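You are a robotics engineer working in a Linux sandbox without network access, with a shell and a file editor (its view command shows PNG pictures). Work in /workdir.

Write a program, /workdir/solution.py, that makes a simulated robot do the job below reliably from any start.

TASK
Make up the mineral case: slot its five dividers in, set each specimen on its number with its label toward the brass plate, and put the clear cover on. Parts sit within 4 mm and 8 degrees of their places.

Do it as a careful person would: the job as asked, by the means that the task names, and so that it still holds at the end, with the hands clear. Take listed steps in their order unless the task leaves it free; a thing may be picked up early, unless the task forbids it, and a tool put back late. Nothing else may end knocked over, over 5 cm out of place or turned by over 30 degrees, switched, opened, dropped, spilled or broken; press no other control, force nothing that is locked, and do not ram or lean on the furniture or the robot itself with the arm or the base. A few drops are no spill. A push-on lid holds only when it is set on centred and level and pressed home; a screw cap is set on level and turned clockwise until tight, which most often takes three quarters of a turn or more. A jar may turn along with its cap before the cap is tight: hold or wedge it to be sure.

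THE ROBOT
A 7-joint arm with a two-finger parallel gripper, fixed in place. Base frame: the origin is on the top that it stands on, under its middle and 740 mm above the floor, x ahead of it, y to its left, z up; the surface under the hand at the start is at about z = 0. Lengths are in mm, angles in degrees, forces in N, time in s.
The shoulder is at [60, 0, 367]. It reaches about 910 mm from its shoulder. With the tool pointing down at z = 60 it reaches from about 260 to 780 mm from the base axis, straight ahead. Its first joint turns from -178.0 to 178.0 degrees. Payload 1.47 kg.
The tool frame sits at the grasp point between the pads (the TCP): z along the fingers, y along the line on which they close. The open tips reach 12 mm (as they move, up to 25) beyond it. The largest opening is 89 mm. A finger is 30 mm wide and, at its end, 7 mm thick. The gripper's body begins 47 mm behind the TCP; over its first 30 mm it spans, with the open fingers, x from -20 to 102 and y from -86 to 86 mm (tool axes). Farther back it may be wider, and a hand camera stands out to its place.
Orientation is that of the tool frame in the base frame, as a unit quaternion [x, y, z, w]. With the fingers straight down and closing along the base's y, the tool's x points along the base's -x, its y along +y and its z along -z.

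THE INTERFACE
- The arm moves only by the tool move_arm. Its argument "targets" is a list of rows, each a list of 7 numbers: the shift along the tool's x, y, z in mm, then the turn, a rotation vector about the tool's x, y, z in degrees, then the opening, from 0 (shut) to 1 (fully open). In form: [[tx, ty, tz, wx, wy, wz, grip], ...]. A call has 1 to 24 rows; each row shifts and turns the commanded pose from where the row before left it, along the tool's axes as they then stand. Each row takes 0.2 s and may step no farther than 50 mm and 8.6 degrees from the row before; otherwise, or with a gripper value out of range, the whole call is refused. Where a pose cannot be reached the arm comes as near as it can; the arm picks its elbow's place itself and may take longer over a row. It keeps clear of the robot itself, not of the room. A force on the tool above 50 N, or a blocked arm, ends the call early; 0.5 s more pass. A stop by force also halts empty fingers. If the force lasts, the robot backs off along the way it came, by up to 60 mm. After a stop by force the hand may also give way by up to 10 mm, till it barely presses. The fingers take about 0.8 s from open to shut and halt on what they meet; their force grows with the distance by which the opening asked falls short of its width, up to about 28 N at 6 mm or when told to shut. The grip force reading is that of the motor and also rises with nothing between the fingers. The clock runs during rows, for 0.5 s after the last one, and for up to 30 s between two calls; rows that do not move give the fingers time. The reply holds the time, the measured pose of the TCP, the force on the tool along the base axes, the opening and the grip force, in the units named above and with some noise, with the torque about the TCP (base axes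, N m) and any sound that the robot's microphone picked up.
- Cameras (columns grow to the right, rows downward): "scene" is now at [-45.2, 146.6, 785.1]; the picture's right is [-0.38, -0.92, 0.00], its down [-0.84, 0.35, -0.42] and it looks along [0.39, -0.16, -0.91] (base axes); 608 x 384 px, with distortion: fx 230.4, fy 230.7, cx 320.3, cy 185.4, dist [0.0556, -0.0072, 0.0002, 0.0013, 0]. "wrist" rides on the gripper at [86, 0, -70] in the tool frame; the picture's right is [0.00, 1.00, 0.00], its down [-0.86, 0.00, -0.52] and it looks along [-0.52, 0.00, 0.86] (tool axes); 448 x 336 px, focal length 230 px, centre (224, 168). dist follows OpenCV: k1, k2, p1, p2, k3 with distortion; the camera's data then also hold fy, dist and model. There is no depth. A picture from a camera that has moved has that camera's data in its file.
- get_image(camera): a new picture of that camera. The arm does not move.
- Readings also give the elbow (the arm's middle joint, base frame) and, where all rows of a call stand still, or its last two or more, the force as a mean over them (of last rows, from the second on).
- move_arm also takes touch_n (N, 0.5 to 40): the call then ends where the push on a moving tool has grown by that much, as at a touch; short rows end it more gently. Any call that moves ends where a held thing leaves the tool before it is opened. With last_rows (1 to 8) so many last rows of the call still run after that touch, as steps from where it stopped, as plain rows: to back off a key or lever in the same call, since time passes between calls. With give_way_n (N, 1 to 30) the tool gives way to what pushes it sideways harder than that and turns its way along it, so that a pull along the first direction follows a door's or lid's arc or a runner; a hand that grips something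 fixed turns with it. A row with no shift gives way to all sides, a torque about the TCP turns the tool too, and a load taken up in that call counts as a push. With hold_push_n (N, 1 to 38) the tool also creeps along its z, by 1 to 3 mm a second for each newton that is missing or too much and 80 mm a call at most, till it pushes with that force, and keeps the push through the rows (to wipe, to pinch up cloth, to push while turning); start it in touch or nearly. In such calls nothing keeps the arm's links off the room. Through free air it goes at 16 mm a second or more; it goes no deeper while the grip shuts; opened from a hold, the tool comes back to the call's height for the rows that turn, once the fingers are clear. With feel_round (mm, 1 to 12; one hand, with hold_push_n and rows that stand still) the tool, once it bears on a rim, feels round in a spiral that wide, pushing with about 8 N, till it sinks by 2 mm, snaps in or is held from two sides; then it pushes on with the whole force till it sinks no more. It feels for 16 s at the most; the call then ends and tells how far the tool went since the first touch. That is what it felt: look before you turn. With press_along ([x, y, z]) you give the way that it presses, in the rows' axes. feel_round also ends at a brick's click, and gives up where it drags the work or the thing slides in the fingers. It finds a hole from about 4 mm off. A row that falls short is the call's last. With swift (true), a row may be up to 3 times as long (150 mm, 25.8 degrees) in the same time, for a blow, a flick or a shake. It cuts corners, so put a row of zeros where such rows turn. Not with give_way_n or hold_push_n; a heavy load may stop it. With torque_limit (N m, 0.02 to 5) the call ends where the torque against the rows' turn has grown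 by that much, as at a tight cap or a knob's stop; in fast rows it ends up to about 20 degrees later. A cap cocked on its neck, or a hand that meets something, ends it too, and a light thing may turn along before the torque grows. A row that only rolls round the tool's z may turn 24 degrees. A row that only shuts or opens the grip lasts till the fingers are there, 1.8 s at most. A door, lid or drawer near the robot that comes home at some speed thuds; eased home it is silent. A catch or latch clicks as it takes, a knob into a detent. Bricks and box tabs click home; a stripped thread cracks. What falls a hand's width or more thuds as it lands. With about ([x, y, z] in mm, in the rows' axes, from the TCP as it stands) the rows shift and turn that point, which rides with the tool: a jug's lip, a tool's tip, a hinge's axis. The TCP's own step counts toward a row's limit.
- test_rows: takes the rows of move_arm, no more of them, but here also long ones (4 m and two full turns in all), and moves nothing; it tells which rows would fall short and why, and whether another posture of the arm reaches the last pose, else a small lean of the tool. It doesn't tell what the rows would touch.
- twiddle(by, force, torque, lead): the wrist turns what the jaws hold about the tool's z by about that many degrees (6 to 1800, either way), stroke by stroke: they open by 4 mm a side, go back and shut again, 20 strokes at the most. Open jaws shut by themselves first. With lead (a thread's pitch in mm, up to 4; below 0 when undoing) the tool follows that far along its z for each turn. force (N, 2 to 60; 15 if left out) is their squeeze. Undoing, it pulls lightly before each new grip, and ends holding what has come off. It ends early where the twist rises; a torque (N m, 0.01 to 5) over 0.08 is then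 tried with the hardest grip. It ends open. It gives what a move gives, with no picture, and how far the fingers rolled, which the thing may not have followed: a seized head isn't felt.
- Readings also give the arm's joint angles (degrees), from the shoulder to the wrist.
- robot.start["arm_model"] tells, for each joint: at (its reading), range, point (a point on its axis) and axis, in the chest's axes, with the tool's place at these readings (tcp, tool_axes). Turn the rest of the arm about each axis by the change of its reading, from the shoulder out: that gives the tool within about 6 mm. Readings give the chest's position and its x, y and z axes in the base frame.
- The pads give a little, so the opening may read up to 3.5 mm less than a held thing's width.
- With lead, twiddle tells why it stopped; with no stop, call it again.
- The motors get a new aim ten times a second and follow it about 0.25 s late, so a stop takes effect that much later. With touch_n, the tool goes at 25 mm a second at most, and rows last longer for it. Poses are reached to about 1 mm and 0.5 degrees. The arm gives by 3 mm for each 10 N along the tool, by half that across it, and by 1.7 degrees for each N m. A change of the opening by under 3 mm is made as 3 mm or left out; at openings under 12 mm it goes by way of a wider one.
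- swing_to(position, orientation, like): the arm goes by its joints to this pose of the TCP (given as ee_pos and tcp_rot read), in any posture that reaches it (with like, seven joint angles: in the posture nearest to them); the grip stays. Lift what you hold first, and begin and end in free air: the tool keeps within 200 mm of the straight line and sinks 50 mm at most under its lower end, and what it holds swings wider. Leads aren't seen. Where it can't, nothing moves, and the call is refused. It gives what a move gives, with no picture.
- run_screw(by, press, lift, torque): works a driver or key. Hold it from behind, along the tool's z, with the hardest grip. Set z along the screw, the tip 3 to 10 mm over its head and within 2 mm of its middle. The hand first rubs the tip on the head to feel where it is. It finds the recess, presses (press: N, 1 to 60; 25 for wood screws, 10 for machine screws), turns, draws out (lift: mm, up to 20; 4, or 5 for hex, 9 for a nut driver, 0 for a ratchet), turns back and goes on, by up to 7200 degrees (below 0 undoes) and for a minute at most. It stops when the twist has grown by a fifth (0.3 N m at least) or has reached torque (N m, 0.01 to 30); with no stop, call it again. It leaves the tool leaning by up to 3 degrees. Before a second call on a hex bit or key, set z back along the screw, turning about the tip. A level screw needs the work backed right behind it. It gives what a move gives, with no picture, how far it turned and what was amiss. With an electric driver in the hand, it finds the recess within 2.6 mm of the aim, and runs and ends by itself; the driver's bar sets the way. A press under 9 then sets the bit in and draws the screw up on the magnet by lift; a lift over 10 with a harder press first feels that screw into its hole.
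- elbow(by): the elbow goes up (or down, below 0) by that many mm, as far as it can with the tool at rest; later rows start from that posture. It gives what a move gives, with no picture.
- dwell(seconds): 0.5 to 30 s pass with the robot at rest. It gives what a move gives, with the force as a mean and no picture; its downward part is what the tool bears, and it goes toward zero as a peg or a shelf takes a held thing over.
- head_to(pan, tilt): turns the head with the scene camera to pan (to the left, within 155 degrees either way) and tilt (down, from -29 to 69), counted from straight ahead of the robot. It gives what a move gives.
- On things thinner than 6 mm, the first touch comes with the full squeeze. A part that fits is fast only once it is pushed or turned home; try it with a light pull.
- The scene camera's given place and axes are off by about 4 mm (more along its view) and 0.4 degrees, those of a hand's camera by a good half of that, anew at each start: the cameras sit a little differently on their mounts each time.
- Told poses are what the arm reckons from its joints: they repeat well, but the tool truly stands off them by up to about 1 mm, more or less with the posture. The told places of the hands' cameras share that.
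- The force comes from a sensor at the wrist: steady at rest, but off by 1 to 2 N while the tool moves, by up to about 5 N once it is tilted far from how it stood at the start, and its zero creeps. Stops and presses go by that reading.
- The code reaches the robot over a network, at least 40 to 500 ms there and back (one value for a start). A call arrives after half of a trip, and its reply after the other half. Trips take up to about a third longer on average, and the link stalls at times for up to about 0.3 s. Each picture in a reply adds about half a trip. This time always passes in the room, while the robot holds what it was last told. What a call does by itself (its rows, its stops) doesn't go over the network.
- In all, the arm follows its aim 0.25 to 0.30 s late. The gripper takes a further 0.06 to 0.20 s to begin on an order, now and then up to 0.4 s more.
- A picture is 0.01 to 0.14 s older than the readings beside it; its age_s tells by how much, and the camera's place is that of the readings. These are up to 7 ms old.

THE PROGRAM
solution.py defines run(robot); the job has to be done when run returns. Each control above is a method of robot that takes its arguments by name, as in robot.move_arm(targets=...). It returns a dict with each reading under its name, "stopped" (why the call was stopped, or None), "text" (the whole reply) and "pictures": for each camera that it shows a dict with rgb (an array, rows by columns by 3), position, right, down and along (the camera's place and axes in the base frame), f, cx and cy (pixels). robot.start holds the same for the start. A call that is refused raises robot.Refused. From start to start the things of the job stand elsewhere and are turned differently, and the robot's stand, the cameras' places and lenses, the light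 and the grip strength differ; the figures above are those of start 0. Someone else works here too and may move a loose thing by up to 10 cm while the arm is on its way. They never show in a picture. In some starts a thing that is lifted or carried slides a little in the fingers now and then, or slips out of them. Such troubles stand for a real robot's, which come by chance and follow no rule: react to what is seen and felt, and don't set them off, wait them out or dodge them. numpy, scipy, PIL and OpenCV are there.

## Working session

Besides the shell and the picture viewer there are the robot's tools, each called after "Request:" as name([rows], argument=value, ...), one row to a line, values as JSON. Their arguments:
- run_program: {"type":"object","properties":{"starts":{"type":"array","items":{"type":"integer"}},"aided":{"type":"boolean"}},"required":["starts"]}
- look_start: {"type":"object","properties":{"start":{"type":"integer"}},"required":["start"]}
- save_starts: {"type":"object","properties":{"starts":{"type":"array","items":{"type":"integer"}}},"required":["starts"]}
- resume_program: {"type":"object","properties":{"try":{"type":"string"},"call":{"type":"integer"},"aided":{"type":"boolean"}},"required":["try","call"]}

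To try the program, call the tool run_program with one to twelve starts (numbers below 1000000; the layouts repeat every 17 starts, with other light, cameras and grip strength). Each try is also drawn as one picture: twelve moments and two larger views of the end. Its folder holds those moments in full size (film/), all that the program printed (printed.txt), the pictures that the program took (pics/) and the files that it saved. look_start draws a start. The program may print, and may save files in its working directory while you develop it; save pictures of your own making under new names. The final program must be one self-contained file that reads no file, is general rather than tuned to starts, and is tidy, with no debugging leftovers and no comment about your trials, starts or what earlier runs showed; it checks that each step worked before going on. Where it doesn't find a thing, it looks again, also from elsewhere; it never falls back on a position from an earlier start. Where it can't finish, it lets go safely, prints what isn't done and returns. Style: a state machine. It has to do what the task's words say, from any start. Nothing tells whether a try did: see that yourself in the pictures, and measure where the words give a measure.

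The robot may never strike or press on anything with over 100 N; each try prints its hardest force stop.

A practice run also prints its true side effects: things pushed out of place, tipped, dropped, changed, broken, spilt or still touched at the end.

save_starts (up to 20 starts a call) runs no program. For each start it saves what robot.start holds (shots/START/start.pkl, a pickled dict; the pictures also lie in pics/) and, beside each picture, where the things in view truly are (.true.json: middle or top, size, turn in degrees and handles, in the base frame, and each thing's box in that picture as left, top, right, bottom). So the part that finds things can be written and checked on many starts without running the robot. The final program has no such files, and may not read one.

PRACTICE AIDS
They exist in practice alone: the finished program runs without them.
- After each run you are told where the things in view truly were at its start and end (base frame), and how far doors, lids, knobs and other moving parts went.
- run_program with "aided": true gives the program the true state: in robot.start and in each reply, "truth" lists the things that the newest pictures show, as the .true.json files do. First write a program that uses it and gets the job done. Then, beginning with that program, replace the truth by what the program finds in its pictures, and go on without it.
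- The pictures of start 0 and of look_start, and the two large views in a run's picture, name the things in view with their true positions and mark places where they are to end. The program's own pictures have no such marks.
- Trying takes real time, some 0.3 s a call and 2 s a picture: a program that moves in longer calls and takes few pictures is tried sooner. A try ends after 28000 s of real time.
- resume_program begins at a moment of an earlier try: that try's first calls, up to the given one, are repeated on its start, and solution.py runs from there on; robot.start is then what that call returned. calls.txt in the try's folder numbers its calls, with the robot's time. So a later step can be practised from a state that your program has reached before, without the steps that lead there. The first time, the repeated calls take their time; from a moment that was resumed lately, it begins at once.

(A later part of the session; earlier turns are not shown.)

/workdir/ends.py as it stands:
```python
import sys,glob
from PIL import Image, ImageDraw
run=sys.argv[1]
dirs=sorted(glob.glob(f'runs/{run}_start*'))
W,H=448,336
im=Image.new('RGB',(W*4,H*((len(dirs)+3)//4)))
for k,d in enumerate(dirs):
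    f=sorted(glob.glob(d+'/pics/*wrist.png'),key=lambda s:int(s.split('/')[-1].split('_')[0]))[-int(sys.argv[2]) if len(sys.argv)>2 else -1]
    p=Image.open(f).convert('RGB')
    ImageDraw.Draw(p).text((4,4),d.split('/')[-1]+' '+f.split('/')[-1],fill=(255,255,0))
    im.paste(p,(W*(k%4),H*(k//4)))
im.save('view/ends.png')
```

Request:
run_program(starts=[240,241,242,243,244,245,246,247,248,249,250,251])

```text
start 240: the program ran to its end; ended at 657 s after 425 calls; force stops 0; side effects: none; picture: runs/048_start240/film.png
truly, at the start (base frame, mm): mineral case middle [211.0, 354.0, 8.0], turned -86.0 degrees; short divider middle [390.0, 343.0, 8.0], turned 1.0 degrees; short divider middle [400.0, 399.0, 8.0], turned 7.0 degrees; short divider middle [403.0, 290.0, 8.0], turned -1.0 degrees; short divider middle [410.0, 202.0, 8.0], turned -4.0 degrees; long divider middle [309.0, 343.0, 8.0], turned -91.0 degrees; talc specimen middle [374.0, 143.0, 17.0], turned -90.0 degrees; gypsum specimen middle [503.0, 551.0, 17.0], turned -13.0 degrees; calcite specimen middle [253.0, -93.0, 16.0], turned 178.0 degrees; fluorite specimen middle [251.0, 544.0, 16.0], turned -149.0 degrees; apatite specimen middle [85.0, 740.0, 17.0], turned -131.0 degrees; feldspar specimen middle [171.0, 118.0, 17.0], turned -77.0 degrees; quartz specimen middle [233.0, 638.0, 18.0], turned -7.0 degrees; topaz specimen middle [326.0, 666.0, 18.0], turned -56.0 degrees; corundum specimen middle [187.0, 783.0, 17.0], turned -84.0 degrees; diamond specimen middle [407.0, 484.0, 16.0], turned -170.0 degrees
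truly, at the end (base frame, mm): mineral case middle [210.0, 354.0, 8.0], turned -86.0 degrees; short divider middle [220.0, 283.0, 14.0], turned 4.0 degrees; short divider middle [214.0, 378.0, 14.0], turned 4.0 degrees; short divider middle [217.0, 330.0, 14.0], turned 4.0 degrees; short divider middle [211.0, 426.0, 14.0], turned 4.0 degrees; long divider middle [216.0, 355.0, 14.0], turned -86.0 degrees; talc specimen middle [234.0, 452.0, 23.0], turned -87.0 degrees; gypsum specimen middle [237.0, 403.0, 23.0], turned -87.0 degrees; calcite specimen middle [240.0, 356.0, 22.0], turned -86.0 degrees; fluorite specimen middle [243.0, 309.0, 22.0], turned -86.0 degrees; apatite specimen middle [246.0, 260.0, 23.0], turned -86.0 degrees; feldspar specimen middle [187.0, 450.0, 23.0], turned -87.0 degrees; quartz specimen middle [189.0, 402.0, 24.0], turned -87.0 degrees; topaz specimen middle [192.0, 353.0, 24.0], turned -86.0 degrees; corundum specimen middle [194.0, 305.0, 23.0], turned -85.0 degrees; diamond specimen middle [198.0, 257.0, 22.0], turned -86.0 degrees
The case is made up.

start 241: the program ran to its end; ended at 769 s after 456 calls; force stops 0; side effects: none; picture: runs/048_start241/film.png
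truly, at the start (base frame, mm): mineral case middle [267.0, 138.0, 3.0], turned -101.0 degrees; short divider middle [433.0, 280.0, 3.0], turned -43.0 degrees; short divider middle [445.0, 91.0, 3.0], turned -14.0 degrees; short divider middle [481.0, 157.0, 3.0], turned -26.0 degrees; short divider middle [425.0, -63.0, 3.0], turned -13.0 degrees; long divider middle [367.0, 111.0, 3.0], turned -102.0 degrees; talc specimen middle [323.0, -94.0, 12.0], turned 119.0 degrees; gypsum specimen middle [507.0, 583.0, 12.0], turned 155.0 degrees; fluorite specimen middle [543.0, 292.0, 10.0], turned 113.0 degrees; apatite specimen middle [271.0, 384.0, 12.0], turned -4.0 degrees; feldspar specimen middle [249.0, -57.0, 12.0], turned -116.0 degrees; quartz specimen middle [165.0, 349.0, 13.0], turned -11.0 degrees; topaz specimen middle [349.0, 457.0, 12.0], turned 95.0 degrees; corundum specimen middle [522.0, 217.0, 11.0], turned 19.0 degrees; diamond specimen middle [492.0, 429.0, 10.0], turned 105.0 degrees; case cover middle [369.0, -297.0, 26.0], turned -113.0 degrees
truly, at the end (base frame, mm): mineral case middle [267.0, 139.0, 3.0], turned -101.0 degrees; short divider middle [278.0, 161.0, 8.0], turned -11.0 degrees; short divider middle [259.0, 67.0, 8.0], turned -11.0 degrees; short divider middle [268.0, 114.0, 8.0], turned -11.0 degrees; short divider middle [286.0, 208.0, 8.0], turned -12.0 degrees; long divider middle [273.0, 138.0, 8.0], turned -101.0 degrees; talc specimen middle [315.0, 227.0, 18.0], turned -104.0 degrees; gypsum specimen middle [307.0, 180.0, 18.0], turned -100.0 degrees; calcite specimen middle [297.0, 133.0, 16.0], turned -102.0 degrees; fluorite specimen middle [287.0, 86.0, 16.0], turned -101.0 degrees; apatite specimen middle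 [277.0, 38.0, 18.0], turned -101.0 degrees; feldspar specimen middle [268.0, 237.0, 18.0], turned -101.0 degrees; quartz specimen middle [259.0, 189.0, 19.0], turned -101.0 degrees; topaz specimen middle [249.0, 142.0, 18.0], turned -101.0 degrees; corundum specimen middle [241.0, 95.0, 17.0], turned -101.0 degrees; diamond specimen middle [231.0, 48.0, 16.0], turned -102.0 degrees
Setback with specimen 8 (topaz): the held thing left the tool; the commanded pose is now the measured one
The case is made up.

start 242: the program ran to its end; ended at 969 s after 567 calls; force stops 0; side effects: none; picture: runs/048_start242/film.png
truly, at the start (base frame, mm): mineral case middle [274.0, -149.0, 1.0], turned 176.0 degrees; short divider middle [466.0, -301.0, 1.0], turned -96.0 degrees; short divider middle [321.0, -372.0, 1.0], turned -95.0 degrees; short divider middle [288.0, -371.0, 1.0], turned -82.0 degrees; short divider middle [228.0, -371.0, 1.0], turned -82.0 degrees; long divider middle [307.0, -289.0, 1.0], turned -172.0 degrees; talc specimen middle [44.0, -184.0, 10.0], turned 30.0 degrees; gypsum specimen middle [455.0, -52.0, 10.0], turned 120.0 degrees; calcite specimen middle [-28.0, -260.0, 9.0], turned 58.0 degrees; fluorite specimen middle [633.0, -391.0, 9.0], turned -78.0 degrees; apatite specimen middle [513.0, 24.0, 10.0], turned -169.0 degrees; feldspar specimen middle [-187.0, -204.0, 10.0], turned 165.0 degrees; quartz specimen middle [713.0, -445.0, 11.0], turned 5.0 degrees; topaz specimen middle [530.0, -182.0, 11.0], turned -56.0 degrees; corundum specimen middle [547.0, -351.0, 10.0], turned -28.0 degrees; diamond specimen middle [737.0, -230.0, 9.0], turned -95.0 degrees
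truly, at the end (base frame, mm): mineral case middle [273.0, -149.0, 1.0], turned 177.0 degrees; short divider middle [345.0, -160.0, 7.0], turned -93.0 degrees; short divider middle [297.0, -157.0, 7.0], turned -93.0 degrees; short divider middle [249.0, -153.0, 7.0], turned -93.0 degrees; short divider middle [201.0, -151.0, 7.0], turned 87.0 degrees; long divider middle [273.0, -155.0, 7.0], turned 177.0 degrees; talc specimen middle [368.0, -186.0, 16.0], turned 177.0 degrees; gypsum specimen middle [319.0, -182.0, 16.0], turned 177.0 degrees; calcite specimen middle [271.0, -179.0, 15.0], turned 177.0 degrees; fluorite specimen middle [224.0, -177.0, 15.0], turned 176.0 degrees; apatite specimen middle [175.0, -174.0, 16.0], turned 176.0 degrees; feldspar specimen middle [371.0, -138.0, 16.0], turned 177.0 degrees; quartz specimen middle [323.0, -134.0, 17.0], turned 177.0 degrees; topaz specimen middle [273.0, -131.0, 17.0], turned 176.0 degrees; corundum specimen middle [226.0, -129.0, 16.0], turned 177.0 degrees; diamond specimen middle [178.0, -126.0, 15.0], turned 174.0 degrees
Setback with specimen 7 (quartz): the held thing left the tool; the commanded pose is now the measured one
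Setback with specimen 6 (feldspar): the held thing left the tool; the commanded pose is now the measured one
Setback with specimen 1 (talc): the held thing left the tool; the commanded pose is now the measured one
Setback with specimen 1 (talc): stopped in row 5: the held thing left the tool; the commanded pose is now the measured one
The case is made up.

start 243: the program ran to its end; ended at 1028 s after 649 calls; force stops 0; side effects: none; picture: runs/048_start243/film.png
truly, at the start (base frame, mm): mineral case middle [321.0, -166.0, 8.0], turned -45.0 degrees; short divider middle [433.0, 33.0, 8.0], turned 31.0 degrees; short divider middle [464.0, -18.0, 8.0], turned 31.0 degrees; short divider middle [495.0, -69.0, 8.0], turned 31.0 degrees; short divider middle [527.0, -120.0, 8.0], turned 31.0 degrees; long divider middle [413.0, -84.0, 8.0], turned -59.0 degrees; talc specimen middle [496.0, -501.0, 17.0], turned 147.0 degrees; gypsum specimen middle [214.0, 24.0, 17.0], turned 83.0 degrees; calcite specimen middle [575.0, -191.0, 16.0], turned -18.0 degrees; fluorite specimen middle [381.0, 258.0, 16.0], turned 44.0 degrees; apatite specimen middle [400.0, 65.0, 17.0], turned 128.0 degrees; feldspar specimen middle [377.0, -502.0, 17.0], turned 96.0 degrees; quartz specimen middle [363.0, 156.0, 18.0], turned -60.0 degrees; topaz specimen middle [157.0, -40.0, 18.0], turned -154.0 degrees; corundum specimen middle [297.0, 56.0, 17.0], turned -136.0 degrees; diamond specimen middle [183.0, 107.0, 16.0], turned 80.0 degrees
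truly, at the end (base frame, mm): mineral case middle [321.0, -166.0, 8.0], turned -45.0 degrees; short divider middle [376.0, -212.0, 14.0], turned 45.0 degrees; short divider middle [275.0, -111.0, 14.0], turned 44.0 degrees; short divider middle [309.0, -145.0, 14.0], turned 45.0 degrees; short divider middle [342.0, -178.0, 14.0], turned 45.0 degrees; long divider middle [325.0, -162.0, 14.0], turned -45.0 degrees; talc specimen middle [276.0, -78.0, 23.0], turned -48.0 degrees; gypsum specimen middle [310.0, -111.0, 23.0], turned -46.0 degrees; calcite specimen middle [343.0, -146.0, 22.0], turned -45.0 degrees; fluorite specimen middle [375.0, -179.0, 22.0], turned -45.0 degrees; apatite specimen middle [409.0, -212.0, 23.0], turned -45.0 degrees; feldspar specimen middle [242.0, -111.0, 23.0], turned -45.0 degrees; quartz specimen middle [275.0, -144.0, 24.0], turned -45.0 degrees; topaz specimen middle [309.0, -179.0, 24.0], turned -45.0 degrees; corundum specimen middle [341.0, -212.0, 23.0], turned -45.0 degrees; diamond specimen middle [377.0, -246.0, 22.0], turned -45.0 degrees
Setback with a long divider: stopped in row 5: the held thing left the tool; the commanded pose is now the measured one
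Setback with specimen 8 (topaz): it does not stand where it was put
Setback with specimen 3 (calcite): stopped in row 6: the held thing left the tool; the commanded pose is now the measured one
Setback with the cover: the held thing left the tool; the commanded pose is now the measured one
Setback with the cover: the held thing left the tool; the commanded pose is now the measured one
The case is made up.

start 244: the program ran to its end; ended at 658 s after 434 calls; force stops 0; side effects: none; picture: runs/048_start244/film.png
truly, at the start (base frame, mm): mineral case middle [238.0, 83.0, 5.0], turned -89.0 degrees; short divider middle [396.0, 231.0, 4.0], turned 15.0 degrees; short divider middle [431.0, 86.0, 4.0], turned -6.0 degrees; short divider middle [416.0, 36.0, 4.0], turned 13.0 degrees; short divider middle [430.0, -55.0, 4.0], turned -10.0 degrees; long divider middle [343.0, 80.0, 4.0], turned -89.0 degrees; talc specimen middle [258.0, -140.0, 13.0], turned -112.0 degrees; gypsum specimen middle [354.0, 400.0, 14.0], turned 7.0 degrees; calcite specimen middle [238.0, -278.0, 12.0], turned -11.0 degrees; fluorite specimen middle [222.0, 458.0, 12.0], turned -97.0 degrees; apatite specimen middle [271.0, 343.0, 14.0], turned 145.0 degrees; feldspar specimen middle [91.0, -158.0, 14.0], turned -6.0 degrees; quartz specimen middle [488.0, 451.0, 15.0], turned -10.0 degrees; topaz specimen middle [394.0, 304.0, 14.0], turned 144.0 degrees; corundum specimen middle [78.0, 236.0, 13.0], turned 79.0 degrees; diamond specimen middle [450.0, 537.0, 12.0], turned -172.0 degrees
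truly, at the end (base frame, mm): mineral case middle [238.0, 83.0, 5.0], turned -89.0 degrees; short divider middle [243.0, 156.0, 10.0], turned 1.0 degrees; short divider middle [244.0, 59.0, 10.0], turned 1.0 degrees; short divider middle [244.0, 108.0, 10.0], turned 1.0 degrees; short divider middle [245.0, 12.0, 10.0], turned 1.0 degrees; long divider middle [244.0, 84.0, 10.0], turned -89.0 degrees; talc specimen middle [267.0, 180.0, 19.0], turned -88.0 degrees; gypsum specimen middle [267.0, 132.0, 20.0], turned -89.0 degrees; calcite specimen middle [268.0, 85.0, 18.0], turned -90.0 degrees; fluorite specimen middle [270.0, 36.0, 18.0], turned -89.0 degrees; apatite specimen middle [268.0, -12.0, 20.0], turned -89.0 degrees; feldspar specimen middle [219.0, 179.0, 20.0], turned -89.0 degrees; quartz specimen middle [220.0, 132.0, 21.0], turned -89.0 degrees; topaz specimen middle [221.0, 83.0, 20.0], turned -89.0 degrees; corundum specimen middle [222.0, 34.0, 19.0], turned -89.0 degrees; diamond specimen middle [222.0, -12.0, 18.0], turned -90.0 degrees
The case is made up.

start 245: the program ran to its end; ended at 787 s after 522 calls; force stops 0; side effects: none; picture: runs/048_start245/film.png
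truly, at the start (base frame, mm): mineral case middle [312.0, 36.0, 5.0], turned -145.0 degrees; short divider middle [513.0, -32.0, 5.0], turned -31.0 degrees; short divider middle [471.0, -96.0, 5.0], turned -41.0 degrees; short divider middle [361.0, -197.0, 5.0], turned -55.0 degrees; short divider middle [377.0, -144.0, 5.0], turned -67.0 degrees; long divider middle [489.0, 42.0, 5.0], turned -133.0 degrees; gypsum specimen middle [579.0, 36.0, 14.0], turned -103.0 degrees; fluorite specimen middle [461.0, 268.0, 13.0], turned -140.0 degrees; apatite specimen middle [637.0, 117.0, 14.0], turned -175.0 degrees; feldspar specimen middle [174.0, -110.0, 14.0], turned -13.0 degrees; quartz specimen middle [483.0, 355.0, 15.0], turned -28.0 degrees; topaz specimen middle [578.0, 269.0, 15.0], turned -74.0 degrees; corundum specimen middle [768.0, -73.0, 14.0], turned -115.0 degrees; diamond specimen middle [736.0, 161.0, 13.0], turned -24.0 degrees; case cover middle [226.0, -321.0, 29.0], turned -140.0 degrees
truly, at the end (base frame, mm): mineral case middle [313.0, 36.0, 5.0], turned -145.0 degrees; short divider middle [336.0, 45.0, 11.0], turned -55.0 degrees; short divider middle [297.0, 17.0, 11.0], turned -55.0 degrees; short divider middle [375.0, 73.0, 11.0], turned -55.0 degrees; short divider middle [257.0, -11.0, 11.0], turned -55.0 degrees; long divider middle [316.0, 31.0, 11.0], turned -144.0 degrees; talc specimen middle [409.0, 68.0, 20.0], turned -144.0 degrees; gypsum specimen middle [369.0, 40.0, 20.0], turned -144.0 degrees; calcite specimen middle [330.0, 12.0, 19.0], turned -145.0 degrees; fluorite specimen middle [290.0, -18.0, 19.0], turned -145.0 degrees; apatite specimen middle [252.0, -46.0, 20.0], turned -144.0 degrees; feldspar specimen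 middle [381.0, 106.0, 20.0], turned -144.0 degrees; quartz specimen middle [342.0, 77.0, 21.0], turned -144.0 degrees; topaz specimen middle [303.0, 51.0, 21.0], turned -145.0 degrees; corundum specimen middle [264.0, 22.0, 20.0], turned -144.0 degrees; diamond specimen middle [224.0, -6.0, 19.0], turned -144.0 degrees
Setback with specimen 9 (corundum): stopped in row 5: the held thing left the tool; the commanded pose is now the measured one
The case is made up.

start 246: the program ran to its end; ended at 863 s after 536 calls; force stops 0; side effects: none; picture: runs/048_start246/film.png
truly, at the start (base frame, mm): mineral case middle [284.0, -132.0, 0.0], turned -169.0 degrees; short divider middle [531.0, -247.0, 0.0], turned -52.0 degrees; short divider middle [415.0, -307.0, 0.0], turned -48.0 degrees; short divider middle [300.0, -350.0, 0.0], turned -113.0 degrees; short divider middle [250.0, -331.0, 0.0], turned -83.0 degrees; long divider middle [346.0, -236.0, 0.0], turned -172.0 degrees; talc specimen middle [81.0, -215.0, 9.0], turned -169.0 degrees; gypsum specimen middle [727.0, -63.0, 9.0], turned 168.0 degrees; calcite specimen middle [-177.0, -116.0, 8.0], turned -175.0 degrees; fluorite specimen middle [459.0, 72.0, 8.0], turned -150.0 degrees; apatite specimen middle [812.0, -191.0, 9.0], turned -156.0 degrees; feldspar specimen middle [21.0, -148.0, 9.0], turned 134.0 degrees; quartz specimen middle [661.0, -166.0, 10.0], turned 168.0 degrees; topaz specimen middle [607.0, -347.0, 10.0], turned 106.0 degrees; corundum specimen middle [657.0, 41.0, 9.0], turned 15.0 degrees; diamond specimen middle [482.0, -161.0, 7.0], turned 125.0 degrees
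truly, at the end (base frame, mm): mineral case middle [284.0, -132.0, 0.0], turned -169.0 degrees; short divider middle [356.0, -124.0, 6.0], turned -79.0 degrees; short divider middle [309.0, -133.0, 6.0], turned -79.0 degrees; short divider middle [262.0, -142.0, 6.0], turned -79.0 degrees; short divider middle [214.0, -152.0, 6.0], turned -79.0 degrees; long divider middle [285.0, -138.0, 6.0], turned -169.0 degrees; talc specimen middle [385.0, -144.0, 15.0], turned -169.0 degrees; gypsum specimen middle [336.0, -152.0, 15.0], turned -170.0 degrees; calcite specimen middle [290.0, -162.0, 14.0], turned -169.0 degrees; fluorite specimen middle [242.0, -171.0, 14.0], turned -170.0 degrees; apatite specimen middle [195.0, -179.0, 15.0], turned -170.0 degrees; feldspar specimen middle [375.0, -96.0, 15.0], turned -169.0 degrees; quartz specimen middle [327.0, -105.0, 16.0], turned -169.0 degrees; topaz specimen middle [280.0, -114.0, 16.0], turned -169.0 degrees; corundum specimen middle [233.0, -123.0, 15.0], turned -170.0 degrees; diamond specimen middle [187.0, -134.0, 13.0], turned -169.0 degrees
Setback with specimen 3 (calcite): it is gone
The case is made up.

start 247: the program ran to its end; ended at 785 s after 511 calls; force stops 0; side effects: none; picture: runs/048_start247/film.png
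truly, at the start (base frame, mm): mineral case middle [369.0, -215.0, 6.0], turned 167.0 degrees; short divider middle [460.0, -452.0, 5.0], turned -116.0 degrees; short divider middle [411.0, -426.0, 5.0], turned -83.0 degrees; short divider middle [341.0, -443.0, 5.0], turned -107.0 degrees; short divider middle [295.0, -413.0, 5.0], turned -105.0 degrees; long divider middle [362.0, -346.0, 5.0], turned 172.0 degrees; talc specimen middle [169.0, -189.0, 15.0], turned -151.0 degrees; gypsum specimen middle [643.0, -457.0, 15.0], turned -70.0 degrees; calcite specimen middle [-1.0, -179.0, 13.0], turned -6.0 degrees; fluorite specimen middle [705.0, -181.0, 13.0], turned -6.0 degrees; apatite specimen middle [770.0, -321.0, 15.0], turned 175.0 degrees; feldspar specimen middle [82.0, -222.0, 15.0], turned -115.0 degrees; quartz specimen middle [617.0, -574.0, 16.0], turned -78.0 degrees; topaz specimen middle [610.0, -267.0, 15.0], turned 177.0 degrees; corundum specimen middle [573.0, -177.0, 14.0], turned -84.0 degrees; diamond specimen middle [609.0, -378.0, 13.0], turned -162.0 degrees
truly, at the end (base frame, mm): mineral case middle [369.0, -213.0, 6.0], turned 167.0 degrees; short divider middle [438.0, -235.0, 11.0], turned -103.0 degrees; short divider middle [344.0, -213.0, 11.0], turned -103.0 degrees; short divider middle [391.0, -224.0, 11.0], turned -103.0 degrees; short divider middle [297.0, -203.0, 11.0], turned -103.0 degrees; long divider middle [368.0, -219.0, 11.0], turned 167.0 degrees; talc specimen middle [455.0, -264.0, 21.0], turned 168.0 degrees; gypsum specimen middle [408.0, -252.0, 21.0], turned 167.0 degrees; calcite specimen middle [363.0, -243.0, 19.0], turned 167.0 degrees; fluorite specimen middle [316.0, -231.0, 19.0], turned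 167.0 degrees; apatite specimen middle [269.0, -220.0, 21.0], turned 167.0 degrees; feldspar specimen middle [467.0, -217.0, 21.0], turned 166.0 degrees; quartz specimen middle [419.0, -207.0, 22.0], turned 166.0 degrees; topaz specimen middle [372.0, -196.0, 21.0], turned 167.0 degrees; corundum specimen middle [326.0, -185.0, 20.0], turned 166.0 degrees; diamond specimen middle [278.0, -173.0, 19.0], turned 167.0 degrees
Setback with specimen 9 (corundum): it is gone
The case is made up.

start 248: the program ran to its end; ended at 695 s after 467 calls; force stops 0; side effects: none; picture: runs/048_start248/film.png
truly, at the start (base frame, mm): mineral case middle [334.0, 63.0, 4.0], turned -138.0 degrees; short divider middle [550.0, -34.0, 3.0], turned -43.0 degrees; short divider middle [510.0, -77.0, 3.0], turned -43.0 degrees; short divider middle [470.0, -122.0, 3.0], turned -43.0 degrees; short divider middle [430.0, -165.0, 3.0], turned -43.0 degrees; long divider middle [396.0, -41.0, 3.0], turned -132.0 degrees; talc specimen middle [247.0, -127.0, 12.0], turned 52.0 degrees; gypsum specimen middle [641.0, 266.0, 12.0], turned -129.0 degrees; fluorite specimen middle [449.0, 301.0, 11.0], turned 37.0 degrees; apatite specimen middle [548.0, 103.0, 12.0], turned 5.0 degrees; feldspar specimen middle [165.0, -47.0, 12.0], turned 133.0 degrees; quartz specimen middle [516.0, 369.0, 13.0], turned 146.0 degrees; topaz specimen middle [620.0, 36.0, 13.0], turned 19.0 degrees; corundum specimen middle [568.0, 192.0, 12.0], turned 136.0 degrees; diamond specimen middle [751.0, 192.0, 11.0], turned -157.0 degrees; case cover middle [269.0, -322.0, 27.0], turned -117.0 degrees
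truly, at the end (base frame, mm): mineral case middle [334.0, 63.0, 4.0], turned -137.0 degrees; short divider middle [356.0, 75.0, 9.0], turned -47.0 degrees; short divider middle [321.0, 43.0, 9.0], turned -47.0 degrees; short divider middle [286.0, 11.0, 9.0], turned -47.0 degrees; short divider middle [391.0, 107.0, 9.0], turned -47.0 degrees; long divider middle [338.0, 59.0, 9.0], turned -137.0 degrees; talc specimen middle [424.0, 104.0, 18.0], turned -137.0 degrees; gypsum specimen middle [390.0, 74.0, 18.0], turned -137.0 degrees; calcite specimen middle [354.0, 42.0, 17.0], turned -138.0 degrees; fluorite specimen middle [320.0, 9.0, 17.0], turned -137.0 degrees; apatite specimen middle [284.0, -23.0, 18.0], turned -136.0 degrees; feldspar specimen middle [393.0, 140.0, 18.0], turned -138.0 degrees; quartz specimen middle [358.0, 108.0, 19.0], turned -138.0 degrees; topaz specimen middle [322.0, 75.0, 19.0], turned -138.0 degrees; corundum specimen middle [287.0, 44.0, 18.0], turned -137.0 degrees; diamond specimen middle [253.0, 11.0, 17.0], turned -137.0 degrees
The case is made up.

start 249: the program ran to its end; ended at 804 s after 441 calls; force stops 0; side effects: none; picture: runs/048_start249/film.png
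truly, at the start (base frame, mm): mineral case middle [168.0, 282.0, 6.0], turned -83.0 degrees; short divider middle [336.0, 391.0, 6.0], turned 8.0 degrees; short divider middle [350.0, 324.0, 6.0], turned 7.0 degrees; short divider middle [357.0, 284.0, 6.0], turned 9.0 degrees; short divider middle [352.0, 238.0, 6.0], turned 9.0 degrees; long divider middle [275.0, 302.0, 6.0], turned -81.0 degrees; talc specimen middle [292.0, 74.0, 15.0], turned 11.0 degrees; gypsum specimen middle [233.0, 678.0, 15.0], turned 93.0 degrees; calcite specimen middle [289.0, -92.0, 14.0], turned 85.0 degrees; fluorite specimen middle [162.0, 702.0, 14.0], turned -152.0 degrees; apatite specimen middle [-62.0, 478.0, 15.0], turned -159.0 degrees; feldspar specimen middle [387.0, 146.0, 15.0], turned -97.0 degrees; quartz specimen middle [236.0, 546.0, 16.0], turned -117.0 degrees; topaz specimen middle [383.0, 607.0, 16.0], turned -25.0 degrees; corundum specimen middle [-33.0, 380.0, 15.0], turned -156.0 degrees; diamond specimen middle [313.0, 447.0, 14.0], turned -84.0 degrees
truly, at the end (base frame, mm): mineral case middle [195.0, 283.0, 6.0], turned -83.0 degrees; short divider middle [193.0, 355.0, 12.0], turned 7.0 degrees; short divider middle [199.0, 307.0, 12.0], turned 7.0 degrees; short divider middle [204.0, 259.0, 12.0], turned 7.0 degrees; short divider middle [210.0, 212.0, 12.0], turned 7.0 degrees; long divider middle [201.0, 283.0, 12.0], turned -83.0 degrees; talc specimen middle [215.0, 381.0, 21.0], turned -83.0 degrees; gypsum specimen middle [219.0, 335.0, 21.0], turned -83.0 degrees; calcite specimen middle [225.0, 286.0, 20.0], turned -84.0 degrees; fluorite specimen middle [231.0, 238.0, 20.0], turned -84.0 degrees; apatite specimen middle [237.0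, 191.0, 21.0], turned -83.0 degrees; feldspar specimen middle [167.0, 375.0, 21.0], turned -83.0 degrees; quartz specimen middle [171.0, 328.0, 22.0], turned -84.0 degrees; topaz specimen middle [178.0, 280.0, 22.0], turned -82.0 degrees; corundum specimen middle [184.0, 233.0, 21.0], turned -83.0 degrees; diamond specimen middle [188.0, 185.0, 20.0], turned -83.0 degrees
The case is made up.

start 250: the program ran to its end; ended at 687 s after 437 calls; force stops 0; side effects: none; picture: runs/048_start250/film.png
truly, at the start (base frame, mm): mineral case middle [197.0, 220.0, 9.0], turned -82.0 degrees; short divider middle [389.0, 324.0, 8.0], turned 6.0 degrees; short divider middle [386.0, 283.0, 8.0], turned -3.0 degrees; short divider middle [401.0, 228.0, 8.0], turned 6.0 degrees; short divider middle [357.0, 112.0, 8.0], turned -12.0 degrees; long divider middle [302.0, 299.0, 8.0], turned -85.0 degrees; talc specimen middle [409.0, 56.0, 18.0], turned -49.0 degrees; gypsum specimen middle [139.0, 618.0, 18.0], turned 25.0 degrees; calcite specimen middle [324.0, 48.0, 16.0], turned 97.0 degrees; fluorite specimen middle [311.0, 693.0, 16.0], turned 60.0 degrees; apatite specimen middle [203.0, 428.0, 18.0], turned 46.0 degrees; feldspar specimen middle [182.0, -127.0, 18.0], turned -165.0 degrees; quartz specimen middle [41.0, 622.0, 19.0], turned -68.0 degrees; topaz specimen middle [402.0, 593.0, 18.0], turned -147.0 degrees; corundum specimen middle [370.0, 464.0, 17.0], turned -57.0 degrees; diamond specimen middle [288.0, 773.0, 16.0], turned 62.0 degrees
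truly, at the end (base frame, mm): mineral case middle [197.0, 220.0, 9.0], turned -82.0 degrees; short divider middle [193.0, 293.0, 14.0], turned 8.0 degrees; short divider middle [200.0, 245.0, 14.0], turned 8.0 degrees; short divider middle [213.0, 150.0, 14.0], turned 8.0 degrees; short divider middle [206.0, 198.0, 14.0], turned 8.0 degrees; long divider middle [203.0, 221.0, 14.0], turned -82.0 degrees; talc specimen middle [214.0, 319.0, 24.0], turned -82.0 degrees; gypsum specimen middle [221.0, 272.0, 24.0], turned -82.0 degrees; calcite specimen middle [228.0, 225.0, 22.0], turned -82.0 degrees; fluorite specimen middle [234.0, 178.0, 22.0], turned -81.0 degrees; apatite specimen middle [240.0, 130.0, 24.0], turned -80.0 degrees; feldspar specimen middle [167.0, 313.0, 24.0], turned -83.0 degrees; quartz specimen middle [174.0, 266.0, 25.0], turned -82.0 degrees; topaz specimen middle [181.0, 217.0, 24.0], turned -82.0 degrees; corundum specimen middle [187.0, 171.0, 23.0], turned -81.0 degrees; diamond specimen middle [194.0, 123.0, 22.0], turned -82.0 degrees
The case is made up.

start 251: the program ran to its end; ended at 638 s after 418 calls; force stops 0; side effects: none; picture: runs/048_start251/film.png
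truly, at the start (base frame, mm): mineral case middle [297.0, -159.0, 3.0], turned -53.0 degrees; short divider middle [322.0, 57.0, 2.0], turned 19.0 degrees; short divider middle [439.0, 42.0, 2.0], turned 65.0 degrees; short divider middle [470.0, -53.0, 2.0], turned 44.0 degrees; short divider middle [538.0, -171.0, 2.0], turned 30.0 degrees; long divider middle [396.0, -100.0, 2.0], turned -59.0 degrees; talc specimen middle [366.0, -346.0, 12.0], turned 21.0 degrees; gypsum specimen middle [305.0, 344.0, 12.0], turned 165.0 degrees; calcite specimen middle [545.0, -449.0, 10.0], turned 51.0 degrees; fluorite specimen middle [212.0, 256.0, 10.0], turned -94.0 degrees; apatite specimen middle [164.0, -9.0, 12.0], turned -69.0 degrees; feldspar specimen middle [427.0, -438.0, 12.0], turned 47.0 degrees; quartz specimen middle [406.0, 102.0, 13.0], turned -144.0 degrees; topaz specimen middle [332.0, 203.0, 12.0], turned 95.0 degrees; corundum specimen middle [456.0, 187.0, 11.0], turned 156.0 degrees; diamond specimen middle [136.0, 331.0, 10.0], turned -14.0 degrees
truly, at the end (base frame, mm): mineral case middle [297.0, -159.0, 3.0], turned -53.0 degrees; short divider middle [259.0, -98.0, 8.0], turned 37.0 degrees; short divider middle [345.0, -213.0, 8.0], turned 37.0 degrees; short divider middle [288.0, -136.0, 8.0], turned 37.0 degrees; short divider middle [317.0, -174.0, 8.0], turned 37.0 degrees; long divider middle [302.0, -155.0, 8.0], turned -53.0 degrees; talc specimen middle [264.0, -64.0, 18.0], turned -54.0 degrees; gypsum specimen middle [293.0, -102.0, 18.0], turned -54.0 degrees; calcite specimen middle [322.0, -141.0, 16.0], turned -53.0 degrees; fluorite specimen middle [350.0, -179.0, 16.0], turned -53.0 degrees; apatite specimen middle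 [379.0, -218.0, 18.0], turned -53.0 degrees; feldspar specimen middle [226.0, -94.0, 18.0], turned -53.0 degrees; quartz specimen middle [253.0, -132.0, 19.0], turned -52.0 degrees; topaz specimen middle [283.0, -169.0, 18.0], turned -54.0 degrees; corundum specimen middle [312.0, -208.0, 17.0], turned -53.0 degrees; diamond specimen middle [341.0, -246.0, 16.0], turned -53.0 degrees
The case is made up.
```

```bash
cd /workdir && python3 ends.py 048 && python3 covm.py <<'EOF'
048_start240 211 354 -86 216 355 14 -86
048_start241 267 138 -101 273 138 8 -101
048_start242 274 -149 176 273 -155 7 177
048_start243 321 -166 -45 325 -162 14 -45
048_start244 238 83 -89 244 84 10 -89
048_start245 312 36 -145 316 31 11 -144.5
048_start246 284 -132 -169 285 -138 6 -169
048_start247 369 -215 167 368 -219 11 167
048_start248 334 63 -138 338 59 9 -137
048_start249 168 282 -83 201 283 12 -83
048_start250 197 220 -82 203 221 14 -82
048_start251 297 -159 -53 302 -155 8 -53
EOF
echo; for d in runs/04[78]_start*; do echo -n "${d: -3}:$(grep -c 'left the tool\|left the fingers' $d/printed.txt) "; done; echo
cat runs/04[78]_start*/printed.txt | grep -c 'left the tool\|left the fingers'; grep -l 'left the tool\|left the fingers' runs/04[78]_start*/printed.txt | wc -l
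grep -v 'left the tool\|left the fingers\|made up' runs/04[78]_start*/printed.txt
cmp solution.py runs/048_start251/solution.py && cmp solution.py runs/047_start228/solution.py && echo same file
```

```text
start240 scale 1.001 err 0.07 q 0.66 cover off [-0.1 -0.1 -0.4] turn [-0.1  0.1 -0.3]
start241 scale 0.997 err 0.04 q 0.72 cover off [-0.7 -0.5  0.6] turn [ 0.2  0.5 -0.4]
start242 scale 1.001 err 0.04 q 0.74 cover off [-0.3 -0.2 -0.2] turn [-0.   0.1 -0.3]
start243 scale 0.994 err 0.04 q 0.61 cover off [ 0.4  1.1 -0.1] turn [-0.1 -0.1 -0.1]
start244 scale 1.000 err 0.03 q 0.82 cover off [-0.7 -0.6 -0.3] turn [ 0.4  0.1 -0.2]
start245 scale 1.001 err 0.04 q 0.72 cover off [-1.5  0.2 -0.1] turn [-0.1  0.3  0.1]
start246 scale 1.002 err 0.05 q 0.74 cover off [ 0.6 -0.4 -0.3] turn [ 0.2  0.1 -0.3]
start247 scale 1.002 err 0.04 q 0.64 cover off [ 2.  -0.5  1.1] turn [ 0.4  0.  -0.3]
start248 scale 0.987 err 0.06 q 0.60 cover off [ 0.7 -0.2  0.6] turn [ 0.2  0.2 -0.5]
start249 scale 1.002 err 0.03 q 0.71 cover off [-0.3  0.1  0.2] turn [-0.7 -0.3 -0.7]
start250 scale 1.001 err 0.07 q 0.65 cover off [-1.8  0.7  0.3] turn [0.1 0.6 0.3]
start251 scale 1.004 err 0.05 q 0.58 cover off [ 0.   0.1 -0.2] turn [ 0.6 -0.3 -0.3]

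228:5 229:2 230:0 231:3 232:2 233:5 234:0 235:0 236:1 237:2 238:0 239:3 240:0 241:1 242:4 243:4 244:0 245:1 246:0 247:0 248:0 249:0 250:0 251:0 
33
12
runs/047_start228/printed.txt:Setback with specimen 4 (fluorite): it is gone
runs/047_start237/printed.txt:Setback with specimen 3 (calcite): it is gone
runs/047_start239/printed.txt:Setback with specimen 6 (feldspar): it is not between the fingers
runs/048_start243/printed.txt:Setback with specimen 8 (topaz): it does not stand where it was put
runs/048_start246/printed.txt:Setback with specimen 3 (calcite): it is gone
runs/048_start247/printed.txt:Setback with specimen 9 (corundum): it is gone
same file
```

View /workdir/view/ends.png

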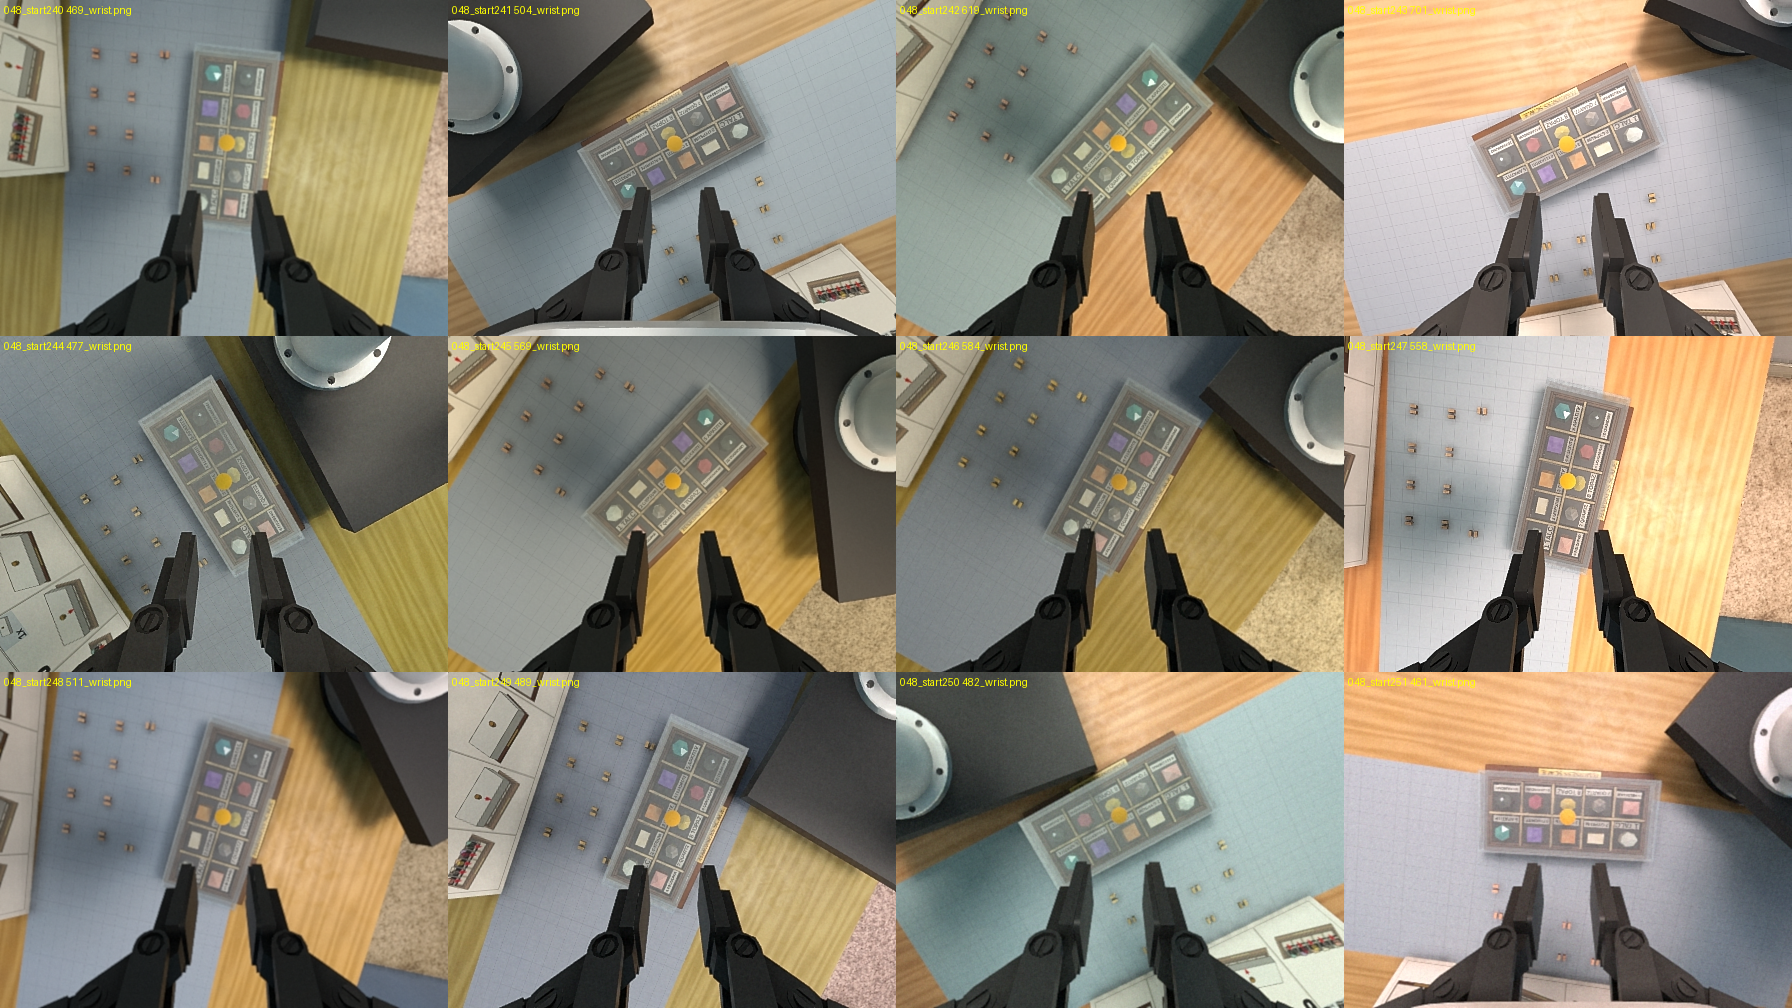

